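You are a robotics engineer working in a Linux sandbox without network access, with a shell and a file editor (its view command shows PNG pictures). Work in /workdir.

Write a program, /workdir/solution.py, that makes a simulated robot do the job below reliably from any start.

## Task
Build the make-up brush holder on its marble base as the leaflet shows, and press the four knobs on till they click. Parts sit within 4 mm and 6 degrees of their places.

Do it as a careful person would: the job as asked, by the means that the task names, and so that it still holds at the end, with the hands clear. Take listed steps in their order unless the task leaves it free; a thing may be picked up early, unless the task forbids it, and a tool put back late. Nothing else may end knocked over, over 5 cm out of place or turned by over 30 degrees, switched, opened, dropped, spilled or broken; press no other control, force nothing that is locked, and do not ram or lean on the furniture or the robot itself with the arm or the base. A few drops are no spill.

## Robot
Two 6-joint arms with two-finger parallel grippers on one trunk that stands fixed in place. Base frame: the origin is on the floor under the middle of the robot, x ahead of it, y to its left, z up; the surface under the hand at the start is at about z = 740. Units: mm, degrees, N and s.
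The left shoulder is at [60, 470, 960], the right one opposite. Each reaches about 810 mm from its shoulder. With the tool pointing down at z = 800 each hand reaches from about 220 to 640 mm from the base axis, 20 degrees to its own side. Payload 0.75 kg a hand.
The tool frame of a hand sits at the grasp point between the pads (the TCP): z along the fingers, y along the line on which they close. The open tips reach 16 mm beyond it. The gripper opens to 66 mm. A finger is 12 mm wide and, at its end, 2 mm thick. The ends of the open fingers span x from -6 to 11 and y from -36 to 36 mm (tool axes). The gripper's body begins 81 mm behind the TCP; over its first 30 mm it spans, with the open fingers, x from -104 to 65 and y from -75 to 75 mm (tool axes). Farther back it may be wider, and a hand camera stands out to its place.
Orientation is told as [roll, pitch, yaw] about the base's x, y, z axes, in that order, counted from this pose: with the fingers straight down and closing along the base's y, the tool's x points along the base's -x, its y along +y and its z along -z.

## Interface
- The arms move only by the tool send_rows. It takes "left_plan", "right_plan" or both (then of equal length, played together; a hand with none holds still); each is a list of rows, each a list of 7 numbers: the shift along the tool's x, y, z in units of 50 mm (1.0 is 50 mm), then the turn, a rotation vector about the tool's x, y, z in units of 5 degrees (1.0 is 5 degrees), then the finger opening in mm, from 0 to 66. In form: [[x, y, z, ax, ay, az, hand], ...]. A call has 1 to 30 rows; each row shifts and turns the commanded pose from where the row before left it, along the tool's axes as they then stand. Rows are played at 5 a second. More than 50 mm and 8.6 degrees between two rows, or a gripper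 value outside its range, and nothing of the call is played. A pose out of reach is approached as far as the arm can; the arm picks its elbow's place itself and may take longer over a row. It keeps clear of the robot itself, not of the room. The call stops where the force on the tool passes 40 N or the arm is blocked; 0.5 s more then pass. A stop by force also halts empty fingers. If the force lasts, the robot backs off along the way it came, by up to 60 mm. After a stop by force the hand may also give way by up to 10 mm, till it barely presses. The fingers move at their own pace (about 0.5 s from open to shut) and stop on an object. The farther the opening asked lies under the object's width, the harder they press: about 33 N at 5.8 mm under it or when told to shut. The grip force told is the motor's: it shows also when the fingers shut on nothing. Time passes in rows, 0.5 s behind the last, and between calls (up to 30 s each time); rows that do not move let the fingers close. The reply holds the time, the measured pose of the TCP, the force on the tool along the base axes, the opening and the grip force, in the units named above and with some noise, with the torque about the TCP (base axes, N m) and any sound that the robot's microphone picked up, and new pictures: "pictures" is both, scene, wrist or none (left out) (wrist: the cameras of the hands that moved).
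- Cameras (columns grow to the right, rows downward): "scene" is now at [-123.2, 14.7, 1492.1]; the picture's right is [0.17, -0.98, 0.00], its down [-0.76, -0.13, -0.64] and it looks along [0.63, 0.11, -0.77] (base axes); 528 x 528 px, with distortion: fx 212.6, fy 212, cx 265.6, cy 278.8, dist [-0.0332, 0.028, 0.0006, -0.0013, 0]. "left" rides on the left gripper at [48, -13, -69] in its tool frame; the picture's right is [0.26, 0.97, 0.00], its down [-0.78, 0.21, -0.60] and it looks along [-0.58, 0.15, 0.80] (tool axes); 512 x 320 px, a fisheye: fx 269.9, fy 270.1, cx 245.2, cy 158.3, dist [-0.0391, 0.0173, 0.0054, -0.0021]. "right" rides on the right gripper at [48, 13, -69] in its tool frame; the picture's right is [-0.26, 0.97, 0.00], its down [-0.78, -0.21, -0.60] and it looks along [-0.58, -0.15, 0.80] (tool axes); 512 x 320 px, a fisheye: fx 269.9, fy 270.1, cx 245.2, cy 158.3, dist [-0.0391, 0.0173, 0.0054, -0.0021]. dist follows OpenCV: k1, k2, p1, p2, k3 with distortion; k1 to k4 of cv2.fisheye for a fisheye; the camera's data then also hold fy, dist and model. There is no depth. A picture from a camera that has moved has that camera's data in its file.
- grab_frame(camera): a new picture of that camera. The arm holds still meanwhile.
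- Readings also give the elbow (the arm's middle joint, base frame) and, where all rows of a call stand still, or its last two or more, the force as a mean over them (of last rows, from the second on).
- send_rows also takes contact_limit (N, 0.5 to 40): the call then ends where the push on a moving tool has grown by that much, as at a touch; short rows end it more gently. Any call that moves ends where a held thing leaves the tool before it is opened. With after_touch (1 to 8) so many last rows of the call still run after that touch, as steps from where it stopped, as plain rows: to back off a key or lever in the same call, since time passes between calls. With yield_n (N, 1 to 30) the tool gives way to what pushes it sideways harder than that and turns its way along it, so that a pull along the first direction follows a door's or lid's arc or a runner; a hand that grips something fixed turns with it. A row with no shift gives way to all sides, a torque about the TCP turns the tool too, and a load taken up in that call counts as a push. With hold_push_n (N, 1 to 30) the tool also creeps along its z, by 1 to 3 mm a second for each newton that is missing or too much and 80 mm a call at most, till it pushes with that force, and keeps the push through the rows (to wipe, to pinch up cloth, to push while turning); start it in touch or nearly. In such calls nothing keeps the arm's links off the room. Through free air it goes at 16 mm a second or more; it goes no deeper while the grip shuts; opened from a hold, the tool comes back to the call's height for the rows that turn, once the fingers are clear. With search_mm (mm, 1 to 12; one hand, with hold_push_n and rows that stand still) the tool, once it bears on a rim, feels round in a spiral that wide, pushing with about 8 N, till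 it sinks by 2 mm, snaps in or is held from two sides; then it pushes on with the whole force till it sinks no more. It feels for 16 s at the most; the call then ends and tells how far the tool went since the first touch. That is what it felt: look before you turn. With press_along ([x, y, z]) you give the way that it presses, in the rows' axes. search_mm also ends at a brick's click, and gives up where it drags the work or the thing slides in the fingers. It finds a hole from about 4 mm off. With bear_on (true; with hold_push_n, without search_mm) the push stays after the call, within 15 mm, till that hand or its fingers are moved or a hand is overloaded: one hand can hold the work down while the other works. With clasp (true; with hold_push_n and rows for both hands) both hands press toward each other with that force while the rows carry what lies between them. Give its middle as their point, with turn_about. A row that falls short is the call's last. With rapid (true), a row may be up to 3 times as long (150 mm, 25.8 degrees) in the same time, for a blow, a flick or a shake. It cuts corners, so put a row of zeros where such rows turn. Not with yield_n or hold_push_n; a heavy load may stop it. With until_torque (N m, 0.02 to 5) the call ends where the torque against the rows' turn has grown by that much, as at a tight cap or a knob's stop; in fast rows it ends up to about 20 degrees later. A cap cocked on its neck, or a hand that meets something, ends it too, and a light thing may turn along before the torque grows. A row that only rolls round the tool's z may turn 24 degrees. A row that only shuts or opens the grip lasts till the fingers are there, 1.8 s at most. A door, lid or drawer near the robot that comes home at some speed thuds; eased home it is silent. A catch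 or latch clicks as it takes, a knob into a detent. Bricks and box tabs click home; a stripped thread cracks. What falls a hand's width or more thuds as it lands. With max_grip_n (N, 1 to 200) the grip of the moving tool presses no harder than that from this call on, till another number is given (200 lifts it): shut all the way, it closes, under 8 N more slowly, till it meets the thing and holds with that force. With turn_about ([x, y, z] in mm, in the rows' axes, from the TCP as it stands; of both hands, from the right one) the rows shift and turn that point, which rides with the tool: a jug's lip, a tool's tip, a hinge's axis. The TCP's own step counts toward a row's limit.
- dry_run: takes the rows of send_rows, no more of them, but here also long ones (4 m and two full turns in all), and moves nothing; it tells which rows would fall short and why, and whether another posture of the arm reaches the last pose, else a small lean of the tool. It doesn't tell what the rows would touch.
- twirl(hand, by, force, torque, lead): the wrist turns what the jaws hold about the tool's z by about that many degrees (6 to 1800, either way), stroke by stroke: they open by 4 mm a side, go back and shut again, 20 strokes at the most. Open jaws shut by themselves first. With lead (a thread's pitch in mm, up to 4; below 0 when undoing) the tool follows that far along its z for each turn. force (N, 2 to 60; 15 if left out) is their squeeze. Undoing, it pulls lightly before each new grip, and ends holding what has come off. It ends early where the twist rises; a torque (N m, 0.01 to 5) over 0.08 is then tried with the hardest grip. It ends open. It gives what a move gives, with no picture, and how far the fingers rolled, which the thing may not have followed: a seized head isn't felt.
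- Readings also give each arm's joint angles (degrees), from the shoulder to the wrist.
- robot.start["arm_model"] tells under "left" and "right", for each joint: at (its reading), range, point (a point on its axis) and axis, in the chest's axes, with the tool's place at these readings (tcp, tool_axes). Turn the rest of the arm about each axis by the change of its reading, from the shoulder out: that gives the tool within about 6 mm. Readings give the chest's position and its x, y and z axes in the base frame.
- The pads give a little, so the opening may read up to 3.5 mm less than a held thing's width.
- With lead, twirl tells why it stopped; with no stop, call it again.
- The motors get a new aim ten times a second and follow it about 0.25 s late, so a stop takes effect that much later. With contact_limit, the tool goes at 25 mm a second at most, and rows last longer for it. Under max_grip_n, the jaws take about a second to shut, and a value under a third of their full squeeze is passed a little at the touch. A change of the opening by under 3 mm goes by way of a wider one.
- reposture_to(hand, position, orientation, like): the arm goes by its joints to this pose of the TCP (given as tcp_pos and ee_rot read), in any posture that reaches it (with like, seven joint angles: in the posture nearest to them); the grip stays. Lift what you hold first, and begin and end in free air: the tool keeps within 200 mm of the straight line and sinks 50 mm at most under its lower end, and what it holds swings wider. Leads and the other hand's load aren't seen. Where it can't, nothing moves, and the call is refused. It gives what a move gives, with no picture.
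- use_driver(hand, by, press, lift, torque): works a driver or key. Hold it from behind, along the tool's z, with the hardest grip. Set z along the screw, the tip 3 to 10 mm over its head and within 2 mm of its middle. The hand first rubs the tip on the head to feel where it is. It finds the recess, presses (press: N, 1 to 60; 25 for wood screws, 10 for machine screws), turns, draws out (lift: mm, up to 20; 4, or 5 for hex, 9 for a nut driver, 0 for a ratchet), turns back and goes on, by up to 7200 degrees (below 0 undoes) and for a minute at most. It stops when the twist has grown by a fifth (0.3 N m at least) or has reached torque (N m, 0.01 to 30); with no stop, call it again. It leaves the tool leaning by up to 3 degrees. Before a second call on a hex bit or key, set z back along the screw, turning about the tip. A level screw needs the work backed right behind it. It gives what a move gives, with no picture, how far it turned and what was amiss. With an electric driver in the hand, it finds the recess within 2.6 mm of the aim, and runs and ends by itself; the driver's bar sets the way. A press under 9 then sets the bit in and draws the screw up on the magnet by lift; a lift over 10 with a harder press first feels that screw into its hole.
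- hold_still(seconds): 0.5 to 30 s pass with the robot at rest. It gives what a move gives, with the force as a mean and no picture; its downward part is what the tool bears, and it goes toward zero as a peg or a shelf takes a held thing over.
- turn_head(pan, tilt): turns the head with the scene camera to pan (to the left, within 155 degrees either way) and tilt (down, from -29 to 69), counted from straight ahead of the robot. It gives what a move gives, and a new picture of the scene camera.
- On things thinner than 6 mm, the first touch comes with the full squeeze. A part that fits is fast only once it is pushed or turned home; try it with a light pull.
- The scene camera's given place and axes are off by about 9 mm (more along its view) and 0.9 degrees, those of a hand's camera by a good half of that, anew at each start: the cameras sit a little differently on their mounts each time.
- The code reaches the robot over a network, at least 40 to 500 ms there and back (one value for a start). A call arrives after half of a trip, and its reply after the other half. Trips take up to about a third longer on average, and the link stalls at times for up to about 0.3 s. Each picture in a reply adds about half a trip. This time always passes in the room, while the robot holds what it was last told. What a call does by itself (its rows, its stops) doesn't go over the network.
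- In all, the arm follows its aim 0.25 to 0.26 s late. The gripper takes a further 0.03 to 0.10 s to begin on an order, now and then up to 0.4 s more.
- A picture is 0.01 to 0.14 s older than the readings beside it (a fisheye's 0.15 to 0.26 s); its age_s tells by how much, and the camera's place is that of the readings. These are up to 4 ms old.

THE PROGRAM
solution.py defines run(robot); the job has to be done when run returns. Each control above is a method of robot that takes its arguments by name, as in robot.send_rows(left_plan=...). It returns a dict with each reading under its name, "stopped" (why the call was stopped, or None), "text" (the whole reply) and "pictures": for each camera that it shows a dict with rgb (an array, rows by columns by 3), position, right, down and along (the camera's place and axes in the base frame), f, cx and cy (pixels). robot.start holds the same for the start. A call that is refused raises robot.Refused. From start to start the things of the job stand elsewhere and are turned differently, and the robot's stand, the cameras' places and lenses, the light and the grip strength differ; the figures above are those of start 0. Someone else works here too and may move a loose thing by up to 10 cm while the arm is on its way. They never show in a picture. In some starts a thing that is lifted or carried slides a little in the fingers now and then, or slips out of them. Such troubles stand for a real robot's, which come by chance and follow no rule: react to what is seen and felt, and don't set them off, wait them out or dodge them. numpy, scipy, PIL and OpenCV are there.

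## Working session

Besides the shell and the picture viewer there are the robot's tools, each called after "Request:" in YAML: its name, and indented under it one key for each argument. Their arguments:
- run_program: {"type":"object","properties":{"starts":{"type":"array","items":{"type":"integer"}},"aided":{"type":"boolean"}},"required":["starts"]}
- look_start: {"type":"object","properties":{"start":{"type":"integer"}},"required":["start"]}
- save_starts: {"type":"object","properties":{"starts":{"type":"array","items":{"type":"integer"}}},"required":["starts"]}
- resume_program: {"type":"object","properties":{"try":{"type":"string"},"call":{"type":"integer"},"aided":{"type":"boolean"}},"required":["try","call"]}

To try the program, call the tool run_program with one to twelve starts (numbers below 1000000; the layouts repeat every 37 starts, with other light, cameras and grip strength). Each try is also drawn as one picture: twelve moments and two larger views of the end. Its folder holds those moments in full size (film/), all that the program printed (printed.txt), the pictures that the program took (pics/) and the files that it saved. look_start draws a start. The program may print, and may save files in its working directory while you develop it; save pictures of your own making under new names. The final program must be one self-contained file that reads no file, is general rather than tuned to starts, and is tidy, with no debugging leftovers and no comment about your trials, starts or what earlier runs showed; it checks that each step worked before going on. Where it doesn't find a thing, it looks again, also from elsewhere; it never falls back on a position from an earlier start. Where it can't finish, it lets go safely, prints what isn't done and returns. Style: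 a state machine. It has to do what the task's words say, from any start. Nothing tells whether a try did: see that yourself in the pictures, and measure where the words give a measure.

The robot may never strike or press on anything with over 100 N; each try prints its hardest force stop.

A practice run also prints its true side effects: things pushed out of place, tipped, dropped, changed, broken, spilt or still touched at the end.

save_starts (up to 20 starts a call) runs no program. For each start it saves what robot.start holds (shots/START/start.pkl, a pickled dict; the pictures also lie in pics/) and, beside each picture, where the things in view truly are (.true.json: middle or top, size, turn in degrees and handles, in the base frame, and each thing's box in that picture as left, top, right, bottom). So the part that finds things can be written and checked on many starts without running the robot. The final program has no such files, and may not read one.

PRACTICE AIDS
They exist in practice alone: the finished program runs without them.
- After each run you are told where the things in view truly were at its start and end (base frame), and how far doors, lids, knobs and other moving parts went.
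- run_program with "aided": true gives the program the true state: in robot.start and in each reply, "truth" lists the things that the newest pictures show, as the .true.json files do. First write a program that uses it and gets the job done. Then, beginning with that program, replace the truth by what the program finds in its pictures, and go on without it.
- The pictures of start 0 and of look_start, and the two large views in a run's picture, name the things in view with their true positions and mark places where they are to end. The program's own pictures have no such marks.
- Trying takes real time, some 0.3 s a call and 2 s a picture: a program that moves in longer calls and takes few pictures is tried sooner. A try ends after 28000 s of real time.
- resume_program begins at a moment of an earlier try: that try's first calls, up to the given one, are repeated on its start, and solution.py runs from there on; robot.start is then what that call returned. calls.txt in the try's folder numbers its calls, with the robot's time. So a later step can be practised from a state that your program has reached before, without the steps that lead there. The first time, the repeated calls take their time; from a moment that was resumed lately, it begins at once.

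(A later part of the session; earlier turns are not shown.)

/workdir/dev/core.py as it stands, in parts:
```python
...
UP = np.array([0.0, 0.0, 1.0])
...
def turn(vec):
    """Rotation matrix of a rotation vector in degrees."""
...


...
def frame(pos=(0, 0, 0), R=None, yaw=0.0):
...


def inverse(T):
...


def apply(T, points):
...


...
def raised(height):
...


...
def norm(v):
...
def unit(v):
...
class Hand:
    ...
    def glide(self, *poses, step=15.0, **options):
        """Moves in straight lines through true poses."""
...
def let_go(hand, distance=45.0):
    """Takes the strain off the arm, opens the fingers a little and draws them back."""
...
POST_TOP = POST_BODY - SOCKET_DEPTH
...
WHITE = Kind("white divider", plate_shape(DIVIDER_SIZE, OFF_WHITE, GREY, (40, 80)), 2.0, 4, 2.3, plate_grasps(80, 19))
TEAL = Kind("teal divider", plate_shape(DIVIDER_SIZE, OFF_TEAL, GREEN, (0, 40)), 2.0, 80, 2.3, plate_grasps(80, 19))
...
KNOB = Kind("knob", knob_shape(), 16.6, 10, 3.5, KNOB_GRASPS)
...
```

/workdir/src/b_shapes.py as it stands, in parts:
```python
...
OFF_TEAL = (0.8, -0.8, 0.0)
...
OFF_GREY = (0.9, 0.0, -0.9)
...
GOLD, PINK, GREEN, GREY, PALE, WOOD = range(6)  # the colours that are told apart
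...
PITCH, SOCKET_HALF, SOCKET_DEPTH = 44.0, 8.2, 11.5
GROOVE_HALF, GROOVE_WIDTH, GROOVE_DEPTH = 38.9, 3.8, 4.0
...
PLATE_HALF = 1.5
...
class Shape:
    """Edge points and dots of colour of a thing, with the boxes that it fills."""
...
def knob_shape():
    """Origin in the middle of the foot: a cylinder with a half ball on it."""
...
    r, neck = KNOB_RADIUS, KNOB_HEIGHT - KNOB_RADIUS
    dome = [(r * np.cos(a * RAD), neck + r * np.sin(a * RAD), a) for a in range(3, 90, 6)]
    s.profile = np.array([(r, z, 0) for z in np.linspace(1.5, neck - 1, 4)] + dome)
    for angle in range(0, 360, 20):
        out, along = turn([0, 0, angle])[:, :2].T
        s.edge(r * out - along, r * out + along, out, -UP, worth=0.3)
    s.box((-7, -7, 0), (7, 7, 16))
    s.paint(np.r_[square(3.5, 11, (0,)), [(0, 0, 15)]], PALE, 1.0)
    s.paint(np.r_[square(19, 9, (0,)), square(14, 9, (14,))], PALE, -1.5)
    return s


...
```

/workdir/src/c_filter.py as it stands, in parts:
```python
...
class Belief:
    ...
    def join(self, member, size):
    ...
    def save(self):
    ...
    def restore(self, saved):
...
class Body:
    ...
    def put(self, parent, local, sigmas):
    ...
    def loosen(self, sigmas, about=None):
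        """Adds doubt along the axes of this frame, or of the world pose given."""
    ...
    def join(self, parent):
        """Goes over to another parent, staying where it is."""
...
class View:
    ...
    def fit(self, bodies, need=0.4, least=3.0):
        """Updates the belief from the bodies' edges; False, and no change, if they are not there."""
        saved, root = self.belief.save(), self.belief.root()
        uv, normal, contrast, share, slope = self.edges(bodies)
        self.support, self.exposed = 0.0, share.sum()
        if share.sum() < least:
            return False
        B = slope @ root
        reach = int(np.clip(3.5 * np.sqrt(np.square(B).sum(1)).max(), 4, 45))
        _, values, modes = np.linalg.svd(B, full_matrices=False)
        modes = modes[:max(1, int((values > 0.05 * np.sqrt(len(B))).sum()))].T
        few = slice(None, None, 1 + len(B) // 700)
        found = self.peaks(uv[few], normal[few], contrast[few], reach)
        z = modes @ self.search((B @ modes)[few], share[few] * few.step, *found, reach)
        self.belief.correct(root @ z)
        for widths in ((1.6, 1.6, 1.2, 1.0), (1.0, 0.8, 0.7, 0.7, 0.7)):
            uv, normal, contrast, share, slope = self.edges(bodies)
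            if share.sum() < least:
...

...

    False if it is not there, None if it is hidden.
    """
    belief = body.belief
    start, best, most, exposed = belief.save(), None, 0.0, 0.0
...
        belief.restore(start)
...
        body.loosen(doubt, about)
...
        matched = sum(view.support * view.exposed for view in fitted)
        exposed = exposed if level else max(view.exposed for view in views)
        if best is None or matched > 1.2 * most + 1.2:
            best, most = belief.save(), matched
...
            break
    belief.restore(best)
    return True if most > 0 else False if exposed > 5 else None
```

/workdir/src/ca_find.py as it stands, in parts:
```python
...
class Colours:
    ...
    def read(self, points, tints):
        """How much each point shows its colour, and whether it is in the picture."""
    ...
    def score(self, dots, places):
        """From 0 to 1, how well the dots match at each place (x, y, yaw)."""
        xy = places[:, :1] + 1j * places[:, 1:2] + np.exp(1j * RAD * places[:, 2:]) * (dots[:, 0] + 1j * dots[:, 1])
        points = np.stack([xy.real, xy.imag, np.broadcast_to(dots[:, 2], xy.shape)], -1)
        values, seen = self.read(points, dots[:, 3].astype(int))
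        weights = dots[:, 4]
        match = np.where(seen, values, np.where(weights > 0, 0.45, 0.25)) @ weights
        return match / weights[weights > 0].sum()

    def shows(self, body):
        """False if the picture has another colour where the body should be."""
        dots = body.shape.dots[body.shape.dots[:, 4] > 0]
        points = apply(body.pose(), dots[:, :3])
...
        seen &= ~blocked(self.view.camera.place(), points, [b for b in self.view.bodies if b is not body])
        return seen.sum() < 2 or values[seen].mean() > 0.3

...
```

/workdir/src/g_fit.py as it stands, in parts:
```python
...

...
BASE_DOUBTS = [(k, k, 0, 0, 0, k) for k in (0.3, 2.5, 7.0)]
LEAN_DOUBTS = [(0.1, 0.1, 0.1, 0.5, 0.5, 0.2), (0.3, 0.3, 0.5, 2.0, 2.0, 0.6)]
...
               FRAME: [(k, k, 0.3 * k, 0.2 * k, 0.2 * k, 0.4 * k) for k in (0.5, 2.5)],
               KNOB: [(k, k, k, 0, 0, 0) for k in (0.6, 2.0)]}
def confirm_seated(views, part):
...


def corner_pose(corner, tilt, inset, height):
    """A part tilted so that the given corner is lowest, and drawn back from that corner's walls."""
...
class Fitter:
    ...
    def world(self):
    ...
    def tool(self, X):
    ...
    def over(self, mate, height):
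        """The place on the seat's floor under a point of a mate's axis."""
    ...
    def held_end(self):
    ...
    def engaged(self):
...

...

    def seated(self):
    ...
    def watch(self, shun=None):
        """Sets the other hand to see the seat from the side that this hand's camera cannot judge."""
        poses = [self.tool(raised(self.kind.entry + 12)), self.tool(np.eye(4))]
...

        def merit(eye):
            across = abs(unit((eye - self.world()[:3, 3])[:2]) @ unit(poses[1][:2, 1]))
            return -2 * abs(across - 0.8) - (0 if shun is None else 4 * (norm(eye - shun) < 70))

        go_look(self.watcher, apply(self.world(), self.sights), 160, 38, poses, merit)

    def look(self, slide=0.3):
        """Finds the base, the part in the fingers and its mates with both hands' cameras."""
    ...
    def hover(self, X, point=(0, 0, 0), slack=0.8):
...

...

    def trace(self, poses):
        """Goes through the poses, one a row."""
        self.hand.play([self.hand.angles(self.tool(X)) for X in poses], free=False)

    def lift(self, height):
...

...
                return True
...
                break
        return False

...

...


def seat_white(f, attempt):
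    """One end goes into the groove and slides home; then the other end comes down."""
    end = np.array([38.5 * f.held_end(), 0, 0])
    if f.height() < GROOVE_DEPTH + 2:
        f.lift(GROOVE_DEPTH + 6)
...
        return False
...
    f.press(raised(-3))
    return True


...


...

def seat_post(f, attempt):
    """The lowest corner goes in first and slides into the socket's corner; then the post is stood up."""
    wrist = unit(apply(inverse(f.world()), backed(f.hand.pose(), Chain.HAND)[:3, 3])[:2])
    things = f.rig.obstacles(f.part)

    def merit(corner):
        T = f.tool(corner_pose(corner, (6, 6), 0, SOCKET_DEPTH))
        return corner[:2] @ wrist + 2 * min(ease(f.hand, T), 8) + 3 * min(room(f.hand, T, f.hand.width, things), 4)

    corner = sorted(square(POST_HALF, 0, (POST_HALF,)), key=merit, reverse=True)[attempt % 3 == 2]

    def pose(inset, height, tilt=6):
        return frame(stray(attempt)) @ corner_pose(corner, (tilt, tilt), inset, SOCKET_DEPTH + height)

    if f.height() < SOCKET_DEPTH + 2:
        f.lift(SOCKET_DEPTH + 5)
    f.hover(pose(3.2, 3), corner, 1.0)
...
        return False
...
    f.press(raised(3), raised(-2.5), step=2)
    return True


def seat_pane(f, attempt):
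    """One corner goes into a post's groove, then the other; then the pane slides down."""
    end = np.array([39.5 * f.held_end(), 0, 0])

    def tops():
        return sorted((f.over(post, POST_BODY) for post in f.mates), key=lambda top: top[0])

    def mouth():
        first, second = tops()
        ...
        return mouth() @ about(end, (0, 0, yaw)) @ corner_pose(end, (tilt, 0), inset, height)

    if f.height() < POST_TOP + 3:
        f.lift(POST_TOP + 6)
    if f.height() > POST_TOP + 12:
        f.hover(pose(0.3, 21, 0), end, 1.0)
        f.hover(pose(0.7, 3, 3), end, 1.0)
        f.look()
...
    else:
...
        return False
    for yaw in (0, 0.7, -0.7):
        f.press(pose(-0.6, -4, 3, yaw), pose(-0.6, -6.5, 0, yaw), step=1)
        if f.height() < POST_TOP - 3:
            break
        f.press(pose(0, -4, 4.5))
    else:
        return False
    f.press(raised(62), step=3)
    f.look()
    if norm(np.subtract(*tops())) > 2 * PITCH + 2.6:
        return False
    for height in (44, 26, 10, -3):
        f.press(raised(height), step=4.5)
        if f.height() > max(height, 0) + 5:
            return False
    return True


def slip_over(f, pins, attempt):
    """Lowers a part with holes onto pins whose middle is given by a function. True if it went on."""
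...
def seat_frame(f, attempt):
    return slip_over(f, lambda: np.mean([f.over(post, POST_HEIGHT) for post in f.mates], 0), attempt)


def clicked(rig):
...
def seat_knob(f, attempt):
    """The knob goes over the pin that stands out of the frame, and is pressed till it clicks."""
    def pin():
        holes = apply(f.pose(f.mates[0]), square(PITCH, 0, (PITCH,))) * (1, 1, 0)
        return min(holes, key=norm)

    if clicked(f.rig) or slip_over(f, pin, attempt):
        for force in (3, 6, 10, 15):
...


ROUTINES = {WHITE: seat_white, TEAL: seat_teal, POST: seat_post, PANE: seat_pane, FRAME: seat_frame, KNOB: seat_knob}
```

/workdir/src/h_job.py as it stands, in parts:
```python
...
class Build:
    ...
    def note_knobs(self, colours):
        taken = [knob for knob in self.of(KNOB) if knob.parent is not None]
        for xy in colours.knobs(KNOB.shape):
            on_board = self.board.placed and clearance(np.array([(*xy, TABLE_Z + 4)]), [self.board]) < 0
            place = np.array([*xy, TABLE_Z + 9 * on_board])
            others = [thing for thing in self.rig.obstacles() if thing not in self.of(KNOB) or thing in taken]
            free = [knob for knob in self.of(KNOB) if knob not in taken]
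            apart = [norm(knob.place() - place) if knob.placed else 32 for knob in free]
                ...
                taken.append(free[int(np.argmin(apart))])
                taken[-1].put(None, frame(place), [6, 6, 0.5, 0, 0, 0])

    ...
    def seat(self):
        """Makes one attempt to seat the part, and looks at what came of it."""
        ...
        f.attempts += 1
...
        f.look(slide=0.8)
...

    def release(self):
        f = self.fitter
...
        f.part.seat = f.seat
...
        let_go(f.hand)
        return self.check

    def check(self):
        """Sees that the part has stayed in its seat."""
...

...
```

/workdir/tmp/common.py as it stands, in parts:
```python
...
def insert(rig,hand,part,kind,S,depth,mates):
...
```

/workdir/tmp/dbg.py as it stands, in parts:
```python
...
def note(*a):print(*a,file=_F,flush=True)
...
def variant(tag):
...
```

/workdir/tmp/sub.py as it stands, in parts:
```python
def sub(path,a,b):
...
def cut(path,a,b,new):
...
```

```bash
cd /workdir && cat runs/017_start*/log.txt
```

```text
0 sd [0.55 0.81 0.76 0.1  0.11 0.14 0.06 0.1  0.13] mean [-0.11  0.21  0.17  0.03 -0.07  0.07 -0.01 -0.04  0.15]
1 sd [0.54 0.59 1.21 0.07 0.18 0.1  0.07 0.12 0.09] mean [-0.2   0.13 -0.6  -0.    0.05  0.05  0.03 -0.04  0.1 ]
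2 sd [0.76 0.64 0.87 0.07 0.13 0.15 0.11 0.1  0.08] mean [ 0.09  0.23 -0.41  0.    0.02  0.05  0.04 -0.09  0.08]
3 sd [0.81 0.42 1.3  0.07 0.18 0.16 0.06 0.07 0.09] mean [ 0.39  0.14  0.18 -0.04  0.01 -0.05  0.1  -0.02 -0.1 ]
4 sd [0.65 0.43 0.74 0.04 0.12 0.12 0.05 0.11 0.11] mean [-0.23  0.04  0.57 -0.05 -0.08  0.01  0.08  0.06 -0.08]
5 sd [0.56 0.57 0.61 0.06 0.12 0.1  0.08 0.1  0.08] mean [-0.49  0.69 -0.56 -0.02 -0.01  0.13  0.18 -0.06 -0.07]
6 sd [0.91 0.58 1.09 0.05 0.15 0.17 0.07 0.13 0.09] mean [ 0.59  0.13  1.49 -0.06 -0.13 -0.11  0.11  0.05 -0.12]
7 sd [0.77 0.63 1.13 0.1  0.19 0.19 0.06 0.14 0.15] mean [ 0.37  0.29  1.83 -0.05 -0.24 -0.01  0.14  0.   -0.07]
0 sd [0.65 0.85 0.86 0.1  0.09 0.19 0.06 0.18 0.07] mean [-0.13 -0.02  0.87 -0.   -0.12  0.04  0.    0.02 -0.08]
1 sd [0.8  1.11 1.34 0.12 0.18 0.2  0.04 0.21 0.12] mean [-0.    0.36  0.34  0.05 -0.05  0.02 -0.02 -0.   -0.04]
2 sd [0.84 0.93 1.68 0.12 0.14 0.25 0.04 0.22 0.13] mean [-0.36 -0.5   0.45 -0.05 -0.13  0.14 -0.02 -0.04 -0.09]
3 sd [0.68 0.97 1.72 0.13 0.11 0.35 0.05 0.34 0.13] mean [ 0.2  -0.74 -0.02 -0.1  -0.09  0.16  0.03 -0.19 -0.12]
4 sd [1.42 0.45 1.69 0.06 0.13 0.3  0.04 0.21 0.12] mean [-0.23  0.04 -0.34 -0.03 -0.28  0.53  0.06 -0.47 -0.01]
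5 sd [1.28 1.05 2.33 0.1  0.22 0.39 0.08 0.29 0.14] mean [-1.05  0.21  0.4   0.01 -0.5   0.76  0.02 -0.49  0.04]
6 sd [0.93 0.56 1.98 0.07 0.18 0.32 0.05 0.25 0.07] mean [-0.12  0.2   1.38 -0.01 -0.41  0.42  0.07 -0.33 -0.02]
7 sd [1.31 0.84 1.22 0.09 0.19 0.26 0.04 0.29 0.14] mean [-0.68  1.07  0.94  0.05 -0.55  0.74  0.13 -0.53  0.  ]
0 sd [0.78 0.71 0.86 0.09 0.24 0.39 0.13 0.35 0.14] mean [-0.05 -0.01  0.15  0.01  0.1  -0.24  0.01  0.26  0.02]
1 sd [1.07 0.79 1.11 0.08 0.17 0.3  0.11 0.25 0.09] mean [-0.85 -0.81 -0.55 -0.08 -0.06  0.15  0.02  0.03  0.02]
2 sd [0.91 0.71 2.38 0.1  0.23 0.37 0.09 0.27 0.17] mean [-0.3  -0.12 -0.02 -0.01 -0.09  0.16 -0.01 -0.1   0.05]
3 sd [1.39 1.26 3.13 0.12 0.22 0.4  0.08 0.21 0.15] mean [-0.48 -1.21  1.98 -0.16 -0.32  0.2   0.11 -0.06 -0.2 ]
4 sd [0.61 1.12 2.15 0.12 0.19 0.33 0.16 0.26 0.18] mean [ 0.15 -1.5   1.94 -0.18 -0.15 -0.08  0.11  0.09 -0.2 ]
5 sd [1.91 1.15 2.79 0.13 0.27 0.54 0.11 0.29 0.21] mean [-0.15 -0.63  2.93 -0.05 -0.27 -0.04 -0.    0.15 -0.07]
6 sd [1.27 0.82 1.78 0.11 0.17 0.46 0.11 0.3  0.17] mean [-0.36 -1.88  2.52 -0.21 -0.28  0.03  0.11  0.11 -0.27]
7 sd [0.77 0.7  1.52 0.07 0.19 0.32 0.08 0.28 0.14] mean [-1.5  -0.71  0.23 -0.03 -0.25  0.35 -0.07  0.01 -0.03]
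```

```bash
cd /workdir && cat > tmp/p1.py <<'E'
import sys;sys.path.insert(0,'tmp')
from sub import *
G='src/g_fit.py'
sub(G,'''SEAT_DOUBTS = {WHITE: [(0.2, 0.2, 0.1, k, 0.1, 0.2) for k in (1.0, 6.0)],''',
'''SEAT_DOUBTS = {WHITE: [(0.2, 0.2, 0.2, k, 0.1, 0.2) for k in (1.0, 5.0)],''')
sub(G,'''    return confirm(views, part, SEAT_DOUBTS.get(part.kind, LEAN_DOUBTS))
''','''    """Finds how a part stands in its seat; the white divider alone can lean far to either side."""
    shifts = [frame(R=turn([lean, 0, 0])) for lean in (-22, 22)] if part.kind is WHITE else []
    return confirm(views, part, SEAT_DOUBTS.get(part.kind, LEAN_DOUBTS), shifts=shifts)
''')
sub(G,'''        return norm(self.pose()[:2, 3]) < 14 and self.height() < self.kind.entry + 20
''','''        return norm(self.pose()[:2, 3]) < 45 and self.height() < self.kind.entry + 20

    def towards_arm(self, axis):
        """1 if this axis of the seat points to the arm's shoulder, else -1."""
        return 1 if apply(inverse(self.world()), self.hand.chain.shoulder)[axis] > 0 else -1
''')
sub(G,'''        poses = [self.tool(raised(self.kind.entry + 12)), self.tool(np.eye(4))]
''','''        poses = [self.tool(raised(self.kind.entry + 12)), self.tool(np.eye(4))]
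        if self.kind is TEAL:
            poses.append(self.tool(astride(white_lean(self), 85, RAMP * np.sign(white_lean(self)), 0)))
''')
sub(G,"return 1.5 * min(across, 0.8) - (0","return -2 * abs(across - 0.8) - (0")
cut(G,"    def press(self","    def trace(",'''    def press(self, *poses, step=1.5, push=(0, 0, 0)):
        self.hand.glide(*map(self.tool, poses), step=step, push=self.world()[:3, :3] @ push, free=False)

''')
cut(G,"    def find_slot(","def seat_post(",'''    def drag(self, X, corner, way, depth):
        """Pushes a corner that rests on a rim ever harder towards its place in pose X. True if it dropped in."""
        rim = self.height(corner)
        X = raised(rim - depth - apply(X, corner)[2]) @ X
        for force in (0.5, 1.1, 1.8, 2.6):
            self.press(X, step=9, push=force * unit(way))
            if self.height(corner) < rim - 1.6:
                return True
            if (apply(self.pose(), corner) - apply(X, corner)) @ unit(way) > 2.5:
                break
        return False

    def find_slot(self, slot, corner, tilt, inset, aside):
        """Rests the low corner of a rolled plate beside a slot and draws it across. True if it dropped in."""
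        def pose(offset, height):
            return slot @ corner_pose(corner, (tilt, 8), np.array([inset, offset]), height)

        self.hover(pose(aside, 2.5), corner, 1.0)
        self.press(pose(aside, -2))
        return self.drag(pose(0, 0), corner, corner[1] * slot[:3, 1], 3.2)


def seat_white(f, attempt):
    """One end goes into the groove and slides home; then the other end comes down."""
    end = np.array([38.5 * f.held_end(), 0, 0])
    if f.height() < GROOVE_DEPTH + 2:
        f.lift(GROOVE_DEPTH + 6)
    if not f.find_slot(raised(GROOVE_DEPTH), end + (0, PLATE_HALF * (-1) ** attempt, 0), 4, 3, 2.3 + attempt // 2 % 2):
        return False
    f.press(corner_pose(end, (4, 0), -1, -0.5), corner_pose(end, (0, 0), -1, -2), step=2, push=0.6 * unit(end))
    f.press(raised(-3))
    return True


def lean_white(f):
    """The white divider cannot stand by itself: it is leant as far as its groove allows, so that it does not fall there."""
    leaning = frame(R=turn([-10 * f.towards_arm(1), 0, 0]))
    f.press(leaning @ raised(-2), step=4)
    return leaning


def white_lean(f):
    return np.degrees(np.arcsin(f.over(f.mates[0], 80)[0] / 80))


def astride(lean, height, tilt, aside, off=0.0):
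    """The teal divider, tilted, with the mouth of its slot at a height on a leaning white one."""
    return frame(R=turn([0, lean, 0])) @ frame((off, aside, height), turn([0, tilt - lean, 0]))


def catch_white(f, attempt):
    """The tilted lower edge is a ramp along which the white divider's top slides into the slot. True if it did."""
    way, aside = np.sign(white_lean(f)), 5.0 * f.towards_arm(1)
    for height in (87, 84):
        off = -way * (2.0, 0.7, 3.0)[attempt % 3]
        f.hover(astride(white_lean(f), height, way * RAMP, aside * (1 + SLIDE), off), slack=height - 83.3)
        if height > 85:
            f.look()
    f.press(astride(white_lean(f), 78.5, way * RAMP, aside * (1 + SLIDE), off))
    f.press(astride(way * 5, 77, way * RAMP, aside), step=2)
    f.press(astride(way * 5, 75, way * 5, aside), step=5)
    caught = norm(f.pose()[[0, 2], 3]) < 77.7
    if caught:
        f.press(astride(way * 3, 66, way * 3, aside), astride(0, 44, 0, aside), step=3)
    else:
        f.press(astride(way * 11, 78.5, way * 11, aside), astride(way * 11, 87, way * 11, aside), step=2)
    white, = f.mates
    white.put(f.base, f.seat @ astride(0, 0, 0, 0) @ frame(R=turn([0, 11 * way * (not caught), 0])) @ inverse(f.seat) @ white.seat, SEAT_DOUBTS[WHITE][0])
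    return caught


def seat_teal(f, attempt):
    """Its slot takes the white divider by the top edge and stands it up; then the slots meet, and down it goes."""
    if f.height() > 60:
        if not catch_white(f, attempt):
            return False
        f.look()
    if f.height() > 37:
        if not f.find_slot(raised(40), np.array([0, -PLATE_HALF * f.towards_arm(1), 40]), 0, 0, 1.8 + attempt % 3):
            return False
        f.press(raised(32), step=2)
        f.press(raised(9), step=3)
    end = np.array([38.5 * f.held_end(), 0, 0])
    for swing in (0, 1.5, 2.5):
        def pose(inset, height, tilt, k):
            return frame(yaw=swing * np.sin(0.75 * k)) @ corner_pose(end, (tilt, 0), inset, height)

        f.press(pose(0.5, GROOVE_DEPTH + 1, 1, 0))
        steps = np.linspace(0, 1, 14 if swing else 5)[1:]
        f.trace([pose(0.5, 4 - 5 * t, 1, 17 * t) for t in steps] + [pose(-0.5, -1 - 2 * t, 1 - t, 17 * t) for t in steps])
        f.press(raised(-4))
        if f.seated():
            return True
    return False


''')
sub(G,"BASE_DOUBTS =","RAMP, SLIDE = 30.0, 0.0  # how far the teal divider is tilted to catch the white one\nBASE_DOUBTS =")
cut(G,"    f.press(pose(3.2, -3))","def seat_pane(",'''    f.press(pose(3.2, -3.5))
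    if not f.drag(pose(-0.5, 0), corner, corner, 4) and f.height(corner) > SOCKET_DEPTH - 3.5:
        return False
    f.press(pose(-1.2, -8, 3), step=2, push=0.6 * unit(corner))
    f.press(raised(3), raised(-2.5), step=2)
    return True


''')
cut(G,"    if not f.find_slot(mouth()","    for yaw in (0, 0.7",'''    if attempt % 3 < 2:
        f.hover(pose(0.7, 2.5, 3), end, 0.5)
        f.press(pose(0.7, -4.5, 3))
    else:
        f.find_slot(mouth(), end + (0, PLATE_HALF * (-1) ** attempt, 0), 3, 0.7, 1.8)
    if f.height(end) > POST_TOP - 1.8:
        return False
''')
sub(G,'''    else:
        return
    f.press(raised(62)''','''    else:
        return False
    f.press(raised(62)''')
sub(G,'''2.6:
        return
''','''2.6:
        return False
''')
sub(G,'''+ 5:
            return
''','''+ 5:
            return False
    return True
''')
sub(G,"    slip_over(f, lambda","    return slip_over(f, lambda")
cut(G,"    if clicked(f.rig) or slip","ROUTINES =",'''    if clicked(f.rig) or slip_over(f, pin, attempt):
        for force in (3, 6, 10, 15):
            if not clicked(f.rig):
                f.press(frame(pin() - 3 * UP), push=-force * UP)
    return clicked(f.rig)


''')
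H='src/h_job.py'
cut(H,"        ROUTINES[f.kind](f","    def check(",'''        home = ROUTINES[f.kind](f, f.attempts - 1)
        f.look(slide=0.8)
        return self.release if (home if f.kind is KNOB else f.seated() and (home or f.kind is not WHITE)) else self.seat

    def release(self):
        f = self.fitter
        resting = f.seat @ lean_white(f) if f.kind is WHITE else f.seat
        f.part.seat = f.seat
        f.part.put(self.base, resting, SEAT_DOUBTS.get(f.kind, LEAN_DOUBTS)[0 if f.kind is WHITE else -1])
        let_go(f.hand)
        return self.check

''')
sub(H,"[3, 3, 0.5, 0, 0, 0]","[6, 6, 0.5, 0, 0, 0]")
C='src/c_filter.py'
cut(C,"def confirm(",None,'''def confirm(views, body, doubts, about=None, shifts=()):
    """Fits a body with ever more doubt, and then shifted, until it matches well.

    False if it is not there, None if it is hidden.
    """
    belief = body.belief
    start, best, most, exposed = belief.save(), None, 0.0, 0.0
    trials = [(doubt, np.eye(4)) for doubt in doubts] + [(doubts[-1], shift) for shift in shifts]
    for level, (doubt, shift) in enumerate(trials):
        belief.restore(start)
        body.local = body.local @ shift
        body.loosen(doubt, about)
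        fitted = [view for view in views if view.fit([body], need=0.4 if level else 0.3)]
        matched = sum(view.support * view.exposed for view in fitted)
        exposed = exposed if level else max(view.exposed for view in views)
        if best is None or matched > 1.2 * most + 1.2:
            best, most = belief.save(), matched
        if exposed < 3 or matched > 0.52 * sum(view.exposed for view in views):
            break
    belief.restore(best)
    return True if most > 0 else False if exposed > 5 else None
''')
sub('src/b_shapes.py',"OFF_WHITE = (0.3, -0.25, -0.35)","OFF_PEARL = (0.3, -0.25, -0.35)\nOFF_WHITE = (0.5, -0.05, -0.5)")
sub('src/b_shapes.py',"    s = Shape(OFF_WHITE)\n    r, neck","    s = Shape(OFF_PEARL)\n    r, neck")
sub('src/ca_find.py',"values, seen = self.read(points, dots[:, 3].astype(int))\n        seen &=","values, seen = self.read(points, np.where(dots[:, 3] == PALE, GREY, dots[:, 3]).astype(int))\n        seen &=")
E
python tmp/p1.py && cat > tmp/v1.py <<'E'
_run=run
def run(robot):
    global RAMP,SLIDE
    v=variant('v18');RAMP,SLIDE=[(30,0),(30,1.6),(20,1.6)][v%3];note('VARIANT',RAMP,SLIDE)
    _run(robot)
E
python dev/build.py tmp/dbg.py tmp/v1.py && python -c "import solution" && rm -f log.txt
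```

```text
(no output)
```

Request:
run_program:
  starts: [1,2,3,4,5,19]

```text
start 1: the program ran to its end; ended at 279 s after 162 calls; force stops 0; side effects: none; picture: runs/018_start1/film.png
truly, at the start (base frame, mm): marble base middle [406.0, 120.0, 748.0], turned 126.0 degrees; pink pane middle [372.0, 460.0, 795.0], turned 8.0 degrees; pink pane middle [377.0, 420.0, 795.0], turned 8.0 degrees; pink pane middle [382.0, 381.0, 795.0], turned 8.0 degrees; pink pane middle [388.0, 341.0, 795.0], turned 8.0 degrees; white divider middle [393.0, 302.0, 793.0], turned 8.0 degrees; teal divider middle [398.0, 262.0, 793.0], turned 8.0 degrees; grooved post middle [490.0, -28.0, 808.0], turned -89.0 degrees; grooved post middle [490.0, -84.0, 808.0], turned -89.0 degrees; grooved post middle [491.0, -140.0, 808.0], turned -89.0 degrees; grooved post middle [491.0, -196.0, 808.0], turned -89.0 degrees; top frame middle [390.0, -58.0, 764.0], turned -89.0 degrees; pearl knob middle [328.0, -193.0, 758.0], turned 70.0 degrees; pearl knob middle [275.0, -149.0, 749.0], turned -21.0 degrees; pearl knob middle [546.0, 65.0, 749.0], turned 144.0 degrees; pearl knob middle [673.0, -137.0, 749.0], turned -178.0 degrees
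truly, at the end (base frame, mm): marble base middle [305.0, 107.0, 748.0], turned 152.0 degrees; pink pane middle [371.0, 461.0, 795.0], turned 8.0 degrees; pink pane middle [377.0, 421.0, 795.0], turned 8.0 degrees; pink pane middle [382.0, 381.0, 795.0], turned 8.0 degrees; pink pane middle [388.0, 342.0, 795.0], turned 8.0 degrees; white divider middle [305.0, 107.0, 793.0], turned -28.0 degrees; teal divider middle [305.0, 107.0, 793.0], turned 62.0 degrees; grooved post middle [490.0, -28.0, 808.0], turned -88.0 degrees; grooved post middle [490.0, -84.0, 808.0], turned -89.0 degrees; grooved post middle [491.0, -140.0, 808.0], turned -89.0 degrees; grooved post middle [492.0, -196.0, 808.0], turned -89.0 degrees; top frame middle [390.0, -58.0, 764.0], turned -89.0 degrees; pearl knob middle [328.0, -193.0, 758.0], turned 70.0 degrees; pearl knob middle [275.0, -149.0, 749.0], turned -21.0 degrees; pearl knob middle [546.0, 65.0, 749.0], turned 144.0 degrees; pearl knob middle [673.0, -137.0, 749.0], turned -178.0 degrees
Not done (no free way for the right arm): post, post, post, post, pink pane, pink pane, pink pane, pink pane, top frame, knob, knob, knob, knob

start 2: the program ran to its end; ended at 465 s after 343 calls; force stops 0; side effects: none; picture: runs/018_start2/film.png
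truly, at the start (base frame, mm): marble base middle [420.0, 140.0, 748.0], turned -92.0 degrees; pink pane middle [445.0, 455.0, 795.0], turned -10.0 degrees; pink pane middle [438.0, 415.0, 795.0], turned -10.0 degrees; pink pane middle [431.0, 376.0, 795.0], turned -10.0 degrees; pink pane middle [424.0, 337.0, 795.0], turned -10.0 degrees; white divider middle [417.0, 297.0, 793.0], turned -10.0 degrees; teal divider middle [410.0, 258.0, 793.0], turned -10.0 degrees; grooved post middle [462.0, -23.0, 808.0], turned -86.0 degrees; grooved post middle [466.0, -79.0, 808.0], turned -86.0 degrees; grooved post middle [469.0, -135.0, 808.0], turned -86.0 degrees; grooved post middle [473.0, -190.0, 808.0], turned -86.0 degrees; top frame middle [364.0, -58.0, 764.0], turned -86.0 degrees; pearl knob middle [426.0, -304.0, 749.0], turned 77.0 degrees; pearl knob middle [306.0, 69.0, 749.0], turned -50.0 degrees; pearl knob middle [562.0, -6.0, 749.0], turned 84.0 degrees; pane board middle [427.0, 355.0, 752.0], turned -100.0 degrees
truly, at the end (base frame, mm): marble base middle [195.0, 97.0, 748.0], turned -94.0 degrees; pink pane middle [445.0, 455.0, 795.0], turned -10.0 degrees; pink pane middle [438.0, 415.0, 795.0], turned -10.0 degrees; pink pane middle [431.0, 376.0, 795.0], turned -10.0 degrees; pink pane middle [424.0, 337.0, 795.0], turned -10.0 degrees; white divider middle [417.0, 297.0, 793.0], turned -10.0 degrees; teal divider middle [410.0, 258.0, 793.0], turned -10.0 degrees; grooved post middle [462.0, -23.0, 808.0], turned -86.0 degrees; grooved post middle [466.0, -79.0, 808.0], turned -86.0 degrees; grooved post middle [469.0, -135.0, 808.0], turned -86.0 degrees; grooved post middle [473.0, -190.0, 808.0], turned -86.0 degrees; top frame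 middle [364.0, -58.0, 764.0], turned -86.0 degrees; pearl knob middle [426.0, -304.0, 749.0], turned 77.0 degrees; pearl knob middle [227.0, -71.0, 749.0], turned 29.0 degrees; pearl knob middle [510.0, 79.0, 749.0], turned -179.0 degrees; pane board middle [427.0, 355.0, 752.0], turned -100.0 degrees
Not done (a part was not found): white divider, teal divider, post, post, post, post, pink pane, pink pane, pink pane, pink pane, top frame, knob, knob, knob, knob

start 3: the program ran to its end; ended at 295 s after 192 calls; force stops 0; side effects: none; picture: runs/018_start3/film.png
truly, at the start (base frame, mm): marble base middle [436.0, 72.0, 748.0], turned -49.0 degrees; pink pane middle [431.0, 402.0, 795.0], turned 2.0 degrees; pink pane middle [432.0, 362.0, 795.0], turned 2.0 degrees; pink pane middle [434.0, 322.0, 795.0], turned 2.0 degrees; pink pane middle [435.0, 282.0, 795.0], turned 2.0 degrees; white divider middle [437.0, 242.0, 793.0], turned 2.0 degrees; teal divider middle [439.0, 202.0, 793.0], turned 2.0 degrees; grooved post middle [535.0, -81.0, 808.0], turned -90.0 degrees; grooved post middle [535.0, -137.0, 808.0], turned -90.0 degrees; grooved post middle [535.0, -193.0, 808.0], turned -90.0 degrees; grooved post middle [535.0, -249.0, 808.0], turned -90.0 degrees; top frame middle [435.0, -110.0, 764.0], turned -90.0 degrees; pearl knob middle [294.0, 109.0, 749.0], turned 92.0 degrees; pearl knob middle [447.0, -299.0, 749.0], turned -44.0 degrees; pearl knob middle [650.0, -65.0, 749.0], turned 28.0 degrees; pearl knob middle [573.0, -41.0, 749.0], turned 112.0 degrees
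truly, at the end (base frame, mm): marble base middle [387.0, 53.0, 748.0], turned -22.0 degrees; pink pane middle [431.0, 402.0, 795.0], turned 2.0 degrees; pink pane middle [432.0, 362.0, 795.0], turned 2.0 degrees; pink pane middle [434.0, 322.0, 795.0], turned 2.0 degrees; pink pane middle [435.0, 282.0, 795.0], turned 2.0 degrees; white divider middle [387.0, 53.0, 793.0], turned -22.0 degrees; teal divider middle [387.0, 53.0, 793.0], turned 68.0 degrees; grooved post middle [444.0, 78.0, 801.0], turned -22.0 degrees; grooved post middle [535.0, -136.0, 808.0], turned -90.0 degrees; grooved post middle [535.0, -193.0, 808.0], turned -90.0 degrees; grooved post middle [535.0, -249.0, 808.0], turned -90.0 degrees; top frame middle [435.0, -110.0, 764.0], turned -90.0 degrees; pearl knob middle [294.0, 109.0, 749.0], turned 92.0 degrees; pearl knob middle [447.0, -299.0, 749.0], turned -44.0 degrees; pearl knob middle [650.0, -65.0, 749.0], turned 28.0 degrees; pearl knob middle [573.0, -41.0, 749.0], turned 112.0 degrees
Not done (no free way for the right arm): post, post, post, pink pane, pink pane, pink pane, pink pane, top frame, knob, knob, knob, knob

start 4: the program ran to its end; ended at 236 s after 169 calls; force stops 0; side effects: none; picture: runs/018_start4/film.png
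truly, at the start (base frame, mm): marble base middle [401.0, 61.0, 748.0], turned 67.0 degrees; pink pane middle [306.0, 412.0, 795.0], turned 6.0 degrees; pink pane middle [310.0, 372.0, 795.0], turned 6.0 degrees; pink pane middle [314.0, 332.0, 795.0], turned 6.0 degrees; pink pane middle [318.0, 292.0, 795.0], turned 6.0 degrees; white divider middle [322.0, 253.0, 793.0], turned 6.0 degrees; teal divider middle [326.0, 213.0, 793.0], turned 6.0 degrees; grooved post middle [430.0, -88.0, 808.0], turned -91.0 degrees; grooved post middle [429.0, -144.0, 808.0], turned -91.0 degrees; grooved post middle [428.0, -200.0, 808.0], turned -91.0 degrees; grooved post middle [427.0, -256.0, 808.0], turned -91.0 degrees; top frame middle [330.0, -115.0, 764.0], turned -91.0 degrees; pearl knob middle [292.0, -223.0, 758.0], turned 46.0 degrees; pearl knob middle [520.0, -169.0, 749.0], turned -92.0 degrees; pearl knob middle [588.0, -194.0, 749.0], turned 72.0 degrees; post board middle [357.0, -170.0, 751.0], turned -91.0 degrees
truly, at the end (base frame, mm): marble base middle [375.0, 60.0, 748.0], turned 68.0 degrees; pink pane middle [306.0, 412.0, 795.0], turned 6.0 degrees; pink pane middle [310.0, 372.0, 795.0], turned 6.0 degrees; pink pane middle [314.0, 332.0, 795.0], turned 6.0 degrees; pink pane middle [318.0, 292.0, 795.0], turned 6.0 degrees; white divider middle [375.0, 59.0, 793.0], turned -22.0 degrees; teal divider middle [375.0, 59.0, 793.0], turned 68.0 degrees; grooved post middle [431.0, -88.0, 808.0], turned -92.0 degrees; grooved post middle [429.0, -144.0, 808.0], turned -91.0 degrees; grooved post middle [428.0, -200.0, 808.0], turned -91.0 degrees; grooved post middle [427.0, -256.0, 808.0], turned -91.0 degrees; top frame middle [330.0, -115.0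, 764.0], turned -91.0 degrees; pearl knob middle [292.0, -223.0, 758.0], turned 46.0 degrees; pearl knob middle [520.0, -169.0, 749.0], turned -92.0 degrees; pearl knob middle [510.0, 60.0, 749.0], turned -124.0 degrees; pearl knob middle [588.0, -194.0, 749.0], turned 72.0 degrees
Not done (no free way for the right arm): post, post, post, post, pink pane, pink pane, pink pane, pink pane, top frame, knob, knob, knob, knob

start 5: the program ran to its end; ended at 962 s after 630 calls; force stops 0; side effects: none; picture: runs/018_start5/film.png
truly, at the start (base frame, mm): marble base middle [350.0, 122.0, 748.0], turned 35.0 degrees; pink pane middle [482.0, 455.0, 795.0], turned 2.0 degrees; pink pane middle [484.0, 415.0, 795.0], turned 2.0 degrees; pink pane middle [486.0, 375.0, 795.0], turned 2.0 degrees; pink pane middle [487.0, 335.0, 795.0], turned 2.0 degrees; white divider middle [489.0, 295.0, 793.0], turned 2.0 degrees; teal divider middle [491.0, 255.0, 793.0], turned 2.0 degrees; grooved post middle [535.0, -31.0, 808.0], turned -90.0 degrees; grooved post middle [535.0, -87.0, 808.0], turned -90.0 degrees; grooved post middle [535.0, -143.0, 808.0], turned -90.0 degrees; grooved post middle [535.0, -199.0, 808.0], turned -90.0 degrees; top frame middle [435.0, -60.0, 764.0], turned -90.0 degrees; pearl knob middle [484.0, -307.0, 749.0], turned -168.0 degrees; pearl knob middle [598.0, -4.0, 749.0], turned -140.0 degrees; pearl knob middle [594.0, 125.0, 749.0], turned 114.0 degrees; post board middle [463.0, -115.0, 751.0], turned -90.0 degrees
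truly, at the end (base frame, mm): marble base middle [321.0, 64.0, 748.0], turned 36.0 degrees; pink pane middle [294.0, 99.0, 799.0], turned -144.0 degrees; pink pane middle [356.0, 90.0, 799.0], turned -54.0 degrees; pink pane middle [285.0, 38.0, 799.0], turned -54.0 degrees; pink pane middle [347.0, 28.0, 799.0], turned -143.0 degrees; white divider middle [321.0, 63.0, 793.0], turned -54.0 degrees; teal divider middle [320.0, 63.0, 793.0], turned 36.0 degrees; grooved post middle [330.0, 126.0, 801.0], turned -54.0 degrees; grooved post middle [382.0, 55.0, 801.0], turned -54.0 degrees; grooved post middle [259.0, 74.0, 801.0], turned -54.0 degrees; grooved post middle [311.0, 2.0, 801.0], turned -54.0 degrees; top frame middle [321.0, 64.0, 844.0], turned -54.0 degrees; pearl knob middle [382.0, 55.0, 856.0], turned -121.0 degrees; pearl knob middle [330.0, 126.0, 856.0], turned 168.0 degrees; pearl knob middle [598.0, -4.0, 749.0], turned -140.0 degrees; pearl knob middle [311.0, 2.0, 856.0], turned 109.0 degrees
Not done (no free spot for a knob): knob

start 19: the program ran to its end; ended at 355 s after 234 calls; force stops 0; side effects: none; picture: runs/018_start19/film.png
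truly, at the start (base frame, mm): marble base middle [320.0, 65.0, 748.0], turned 10.0 degrees; pink pane middle [455.0, 403.0, 795.0], turned -7.0 degrees; pink pane middle [451.0, 363.0, 795.0], turned -7.0 degrees; pink pane middle [446.0, 323.0, 795.0], turned -7.0 degrees; pink pane middle [441.0, 283.0, 795.0], turned -7.0 degrees; white divider middle [437.0, 244.0, 793.0], turned -7.0 degrees; teal divider middle [432.0, 204.0, 793.0], turned -7.0 degrees; grooved post middle [422.0, -75.0, 808.0], turned -75.0 degrees; grooved post middle [437.0, -130.0, 808.0], turned -75.0 degrees; grooved post middle [451.0, -184.0, 808.0], turned -75.0 degrees; grooved post middle [465.0, -238.0, 808.0], turned -75.0 degrees; top frame middle [333.0, -129.0, 764.0], turned -75.0 degrees; pearl knob middle [440.0, 39.0, 749.0], turned -118.0 degrees; pearl knob middle [317.0, -270.0, 758.0], turned -5.0 degrees; pearl knob middle [395.0, -46.0, 758.0], turned 177.0 degrees; pearl knob middle [517.0, -300.0, 749.0], turned 126.0 degrees
truly, at the end (base frame, mm): marble base middle [320.0, 65.0, 748.0], turned 10.0 degrees; pink pane middle [455.0, 403.0, 795.0], turned -7.0 degrees; pink pane middle [451.0, 363.0, 795.0], turned -7.0 degrees; pink pane middle [446.0, 323.0, 795.0], turned -7.0 degrees; pink pane middle [441.0, 283.0, 795.0], turned -7.0 degrees; white divider middle [320.0, 64.0, 793.0], turned -80.0 degrees; teal divider middle [320.0, 65.0, 793.0], turned -170.0 degrees; grooved post middle [371.0, 29.0, 801.0], turned 10.0 degrees; grooved post middle [437.0, -129.0, 808.0], turned -74.0 degrees; grooved post middle [451.0, -184.0, 808.0], turned -75.0 degrees; grooved post middle [465.0, -238.0, 808.0], turned -75.0 degrees; top frame middle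 [333.0, -129.0, 764.0], turned -75.0 degrees; pearl knob middle [440.0, 39.0, 749.0], turned -118.0 degrees; pearl knob middle [317.0, -270.0, 758.0], turned -5.0 degrees; pearl knob middle [395.0, -46.0, 758.0], turned 177.0 degrees; pearl knob middle [517.0, -300.0, 749.0], turned 126.0 degrees
Not done (no free way for the right arm): post, post, post, pink pane, pink pane, pink pane, pink pane, top frame, knob, knob, knob, knob
```

```bash
cd /workdir; cat > tmp/s.py <<'E'
import sys,re,glob
# one line per run: attempts per part, troubles
for d in sorted(glob.glob('runs/%s_start*'%sys.argv[1]),key=lambda s:int(s.split('start')[1])):
    out=[];last=None
    for l in open(d+'/log.txt'):
        t=re.match(r'\[(\d+) (\d+)s\] (.*)',l)
        if l.startswith('VARIANT'):out.append(l.strip())
        if 'Traceback' in l or 'Error' in l:out.append('CRASH '+l.strip()[:80])
        if not t:continue
        n,s,r=t.groups();o=None
        if r.startswith('== release'):w=r.split();o={'white':'W','teal':'T','post':'P','pink':'p','top':'F','knob':'K'}[w[2]]+w[-1]
        elif r.startswith('TROUBLE'):o='<%s>'%r[17:-2].replace('the ','')[:44]
        elif r.startswith('WEAK'):o='WEAK'
        elif r.startswith('HEARD') and 'snap' not in r:o=r[:60]
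        elif r.startswith('slide_base'):o='slide'
        elif r.startswith('move_knob'):o='mk'
        elif r.startswith('== rescue'):o='rescue'
        elif r.startswith('END'):o='END %ss'%s
        if o and o==last and o[0] in '<W' and len(o)>3:out[-1]+='+'
        elif o:out.append(o+('@'+n if o[0] in '<H' or o=='WEAK' else ''));last=o
    print(d[5:],' '.join(out))
E
python tmp/s.py 018; for s in 1 3; do awk '/pick teal/,/release teal/' runs/018_start$s/log.txt | cut -c1-170; done
```

```text
018_start1 VARIANT 30 1.6 slide W1 <white divider does not show in its seat>@82++ T2 <no free way for right arm>@122+++++++ END 279s
018_start2 VARIANT 20 1.6 mk slide <a part was not found>@87+++++++ END 465s
018_start3 VARIANT 30 0 <knob is not where it was>@19 slide W1 slide <white divider does not show in its seat>@115 T2 P1 <no free way for right arm>@168+++++++ END 295s
018_start4 VARIANT 20 1.6 <knob is not where it was>@19 slide W1 <white divider does not show in its seat>@93+ T2 <no free way for right arm>@127+++++++ END 236s
018_start5 VARIANT 30 0 slide W2 T1 P1 P1 P1 P3 p1 p1 p1 p1 F1 <knob is not where it was>@418 K1 K1 <knob is not where it was>@481+++++ K1 <no free spot for a knob>@539 <a part was not found>@580 <no free spot for a knob>@583 <a part was not found>@623 <no free spot for a knob>@626 END 962s
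018_start19 VARIANT 30 1.6 W1 <white divider does not show in its seat>@44 T1 <post is not where it was>@88++++ P1 <no free way for right arm>@195+++++++ END 355s
[59 88s] pick teal divider left [395.3 262.  752.8] tilt 0
       v15 teal  l:0.67/20; teal  l:0.72/21;
[70 103s] == carry
       v17 marbl  r:0.86/42 l:0.80/33; teal  r:0.75/12 l:0.52/10; white  r:0.50/9 l:0.40/12 r:0.50/9 l!0.37/12 r!0.03/11 l!0.08/6 r:0.50/9 l:0.40/12;
[73 108s] look [ 1.6 -0.2 92.3  0.1 -0.5  0.3] [0.4 0.3 0.4] [  0.5  -0.2   0.2 -19.3   0.1  -0. ]
[73 108s] == seat teal divider 0
[74 111s] hover [26.7 13.1 81.6 -0.3 29.8 -0.2]
       v19 marbl  r:0.87/42 l:0.84/44; teal  r:0.76/13 l:0.59/10; white  r:0.56/10 l:0.40/12 r:0.56/10 l!0.40/12 r!0.05/11 l!0.19/7 r:0.56/9 l:0.40/12;
[75 112s] look [26.5 13.6 81.1 -0.2 29.9 -0.1] [0.4 0.3 0.3] [  0.4  -0.1   0.4 -19.2   0.1  -0.1]
[77 114s] hover [26.1 13.4 79.7 -0.1 29.9 -0. ]
[78 116s] press [23.9 11.3 76.4 -0.4 29.9 -0.2]
[79 119s] press [ 6.4  4.  77.6 -0.3 30.1 -0.1]
[80 123s] press [ 5.5  3.9 75.4 -0.2  5.1  0.4]
[81 126s] press [-1.   3.6 44.   0.   0.3 -0. ]
       v21 marbl  r:0.83/42 l:0.80/32; teal  r:0.77/10 l:0.41/10; white ABSENT r!0.22/5 l!0.26/11 r!0.25/5 l!0.26/11 r!0.05/5 l!0.03/4 r!0.09/6 l!0.14/20;
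[82 127s] TROUBLE Trouble('the white divider does not show in its seat')
[82 127s] == recover
[84 129s] == carry
       v23 marbl  r:0.83/40 l:0.82/33; teal  r:0.72/9 l:0.42/10; white ABSENT r!0.29/4 l!0.25/11 r!0.29/4 l!0.25/11 r!0.07/5 l!0.02/4 r!0.25/5 l!0.15/20;
[85 130s] TROUBLE Trouble('the white divider does not show in its seat')
[85 130s] == recover
[87 132s] == carry
       v25 marbl  r:0.81/42 l:0.81/33; teal  r:0.74/9 l:0.43/10; white ABSENT r!0.24/5 l!0.24/11 r!0.26/5 l!0.24/11 r!0.04/5 l!0.02/4 r!0.09/7 l!0.15/19;
[88 133s] TROUBLE Trouble('the white divider does not show in its seat')
[88 133s] == recover
[90 135s] == carry
       v27 marbl  r:0.83/40 l:0.81/33; teal  r:0.71/9 l:0.42/10; white  r:0.32/4 l!0.24/11 r!0.31/5 l!0.25/11 r!0.07/5 l!0.02/4 r!0.30/5 l!0.15/19;
[91 136s] look [-1.3  2.6 44.9 -0.2  0.2 -0. ] [0.4 0.2 0.6] [ 0.2  0.  -0.2  0.5  0.1  0. ]
[91 136s] == seat teal divider 1
[94 140s] hover [-0.7  8.1 43.7  7.9 -0.1 -0.1]
[95 141s] press [-0.5  7.7 39.4  8.1  0.  -0. ]
[96 142s] press [ 0.6  2.2 35.4  7.9  0.1  0.1]
[97 146s] press [ 1.2 -0.1 32.1  0.4 -0.3  0.5]
[98 148s] press [-0.1  0.   9.6  0.5 -0.   0.1]
[99 149s] press [ 0.4 -0.4  5.7  0.2 -0.8  0.3]
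[100 151s] trace [-0.9 -2.8  3.8 -0.3  0.3  0.3]
[101 153s] press [-1.2 -3.1  3.6 -0.4  0.4  0.5]
[102 155s] press [-0.1 -1.4  6.9  0.  -0.6  0.6]
[103 161s] trace [-0.9 -1.6  0.3  0.  -0.   0.3]
[104 162s] press [-1.  -1.5  0.   0.2  0.3  0.5]
       v29 marbl  r:0.84/37 l:0.77/25; teal  r:0.71/5 l!0.25/8 r:0.69/5 l!0.25/8 r:0.71/4 l!0.27/8; white hid r!0.30/4 l!0.19/3 r!0.37/4 l!0.21/4 r!0.13/3 l!0.00/1 r!0.02
[105 163s] look [-1.7 -1.5 -0.2  0.2  0.8  0.5] [0.8 0.3 1.1] [ 0.2  0.  -0.2  0.5  0.1  0. ]
[105 163s] == release teal divider 2
[89 132s] pick teal divider left [439.2 200.2 752.8] tilt 0
       v20 teal  l:0.70/17; teal  l:0.73/19;
[100 148s] == carry
       v22 marbl  r:0.86/42 l:0.77/29; teal  r:0.74/12 l:0.47/9; white  r:0.49/8 l:0.40/8 r:0.49/8 l:0.42/8 r!0.05/8 l!0.03/4 r:0.45/8 l:0.40/8;
[103 153s] look [ 2.  -0.2 91.8  0.  -0.3  0.7] [0.5 0.3 0.5] [  0.4  -0.2   0.5 -19.4   0.   -0.1]
[103 153s] == seat teal divider 0
[104 157s] hover [27.6  4.4 82.7 -0.3 29.8 -0.1]
       v24 marbl  r:0.89/42 l:0.84/36; teal  r:0.71/11 l:0.63/9; white  r:0.57/9 l:0.31/13 r:0.57/9 l!0.32/13 r!0.04/11 l!0.05/4 r:0.55/10 l!0.32/13;
[105 158s] look [27.3  5.1 82.5 -0.5 30.  -0. ] [0.5 0.3 0.3] [  0.3  -0.1   0.6 -19.3  -0.   -0.1]
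[110 163s] hover [23.7  4.3 81.3 -0.1 30.4 -0.1]
[111 164s] press [25.4  5.2 75.6 -0.  30.1 -0. ]
[112 167s] press [ 7.   5.4 77.2 -0.1 30.  -0. ]
[113 171s] press [ 6.   4.8 74.8 -0.   5.2  0.4]
[114 174s] press [-0.   4.5 43.7  0.1  0.2  0.3]
       v26 marbl  r:0.84/41 l:0.79/25; teal  r:0.77/10 l:0.42/9; white ABSENT r!0.23/5 l!0.22/8 r!0.22/5 l!0.22/8 r!0.09/5 l!0.03/3 r!0.16/5 l!0.23/19;
[115 175s] TROUBLE Trouble('the white divider does not show in its seat')
[115 175s] == recover
[117 178s] == carry
       v28 marbl  r:0.86/40 l:0.80/24; teal  r:0.66/8 l:0.40/9; white  r:0.43/9 l!0.20/8 r:0.44/9 l!0.20/8 r!0.07/5 l!0.02/3 r:0.41/9 l!0.19/8;
[118 178s] look [-0.6  3.5 44.4 -0.1  0.6  0.3] [0.6 0.2 0.8] [ 0.1  0.1 -0.  -0.6  0.  -0. ]
[118 178s] == seat teal divider 1
[120 181s] hover [-0.1  8.1 42.1  8.1 -0.1  0. ]
[121 183s] press [ 0.3  8.6 40.3  8.  -0.1  0.1]
[122 184s] press [-0.1  4.1 37.9  7.5 -0.  -0. ]
[123 187s] press [ 0.7  0.6 33.   0.2 -0.   0.3]
[124 189s] press [ 1.1  2.2  8.8  0.4 -0.   0.3]
[125 190s] press [ 0.   1.   5.7  0.1 -0.8  0.4]
[126 193s] trace [ 0.3  0.4  0.9 -0.  -0.2  0.3]
[127 194s] press [ 0.2  0.6  0.5 -0.   0.1  0.3]
       v30 marbl  r:0.84/40 l:0.69/22; teal  r:0.59/4 l:0.39/7 r:0.62/4 l!0.40/7 r:0.62/4 l!0.40/7; white  r:0.40/6 l!0.00/2 r:0.42/6 l!0.17/3 r!0.06/5 l!0.00/1 r:0.42/6 
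[128 195s] look [ 0.2  0.3  0.4  0.  -0.6  0.1] [0.7 0.3 1. ] [-0.   0.1  0.   0.2 -0.  -0.1]
[128 195s] == release teal divider 2
```

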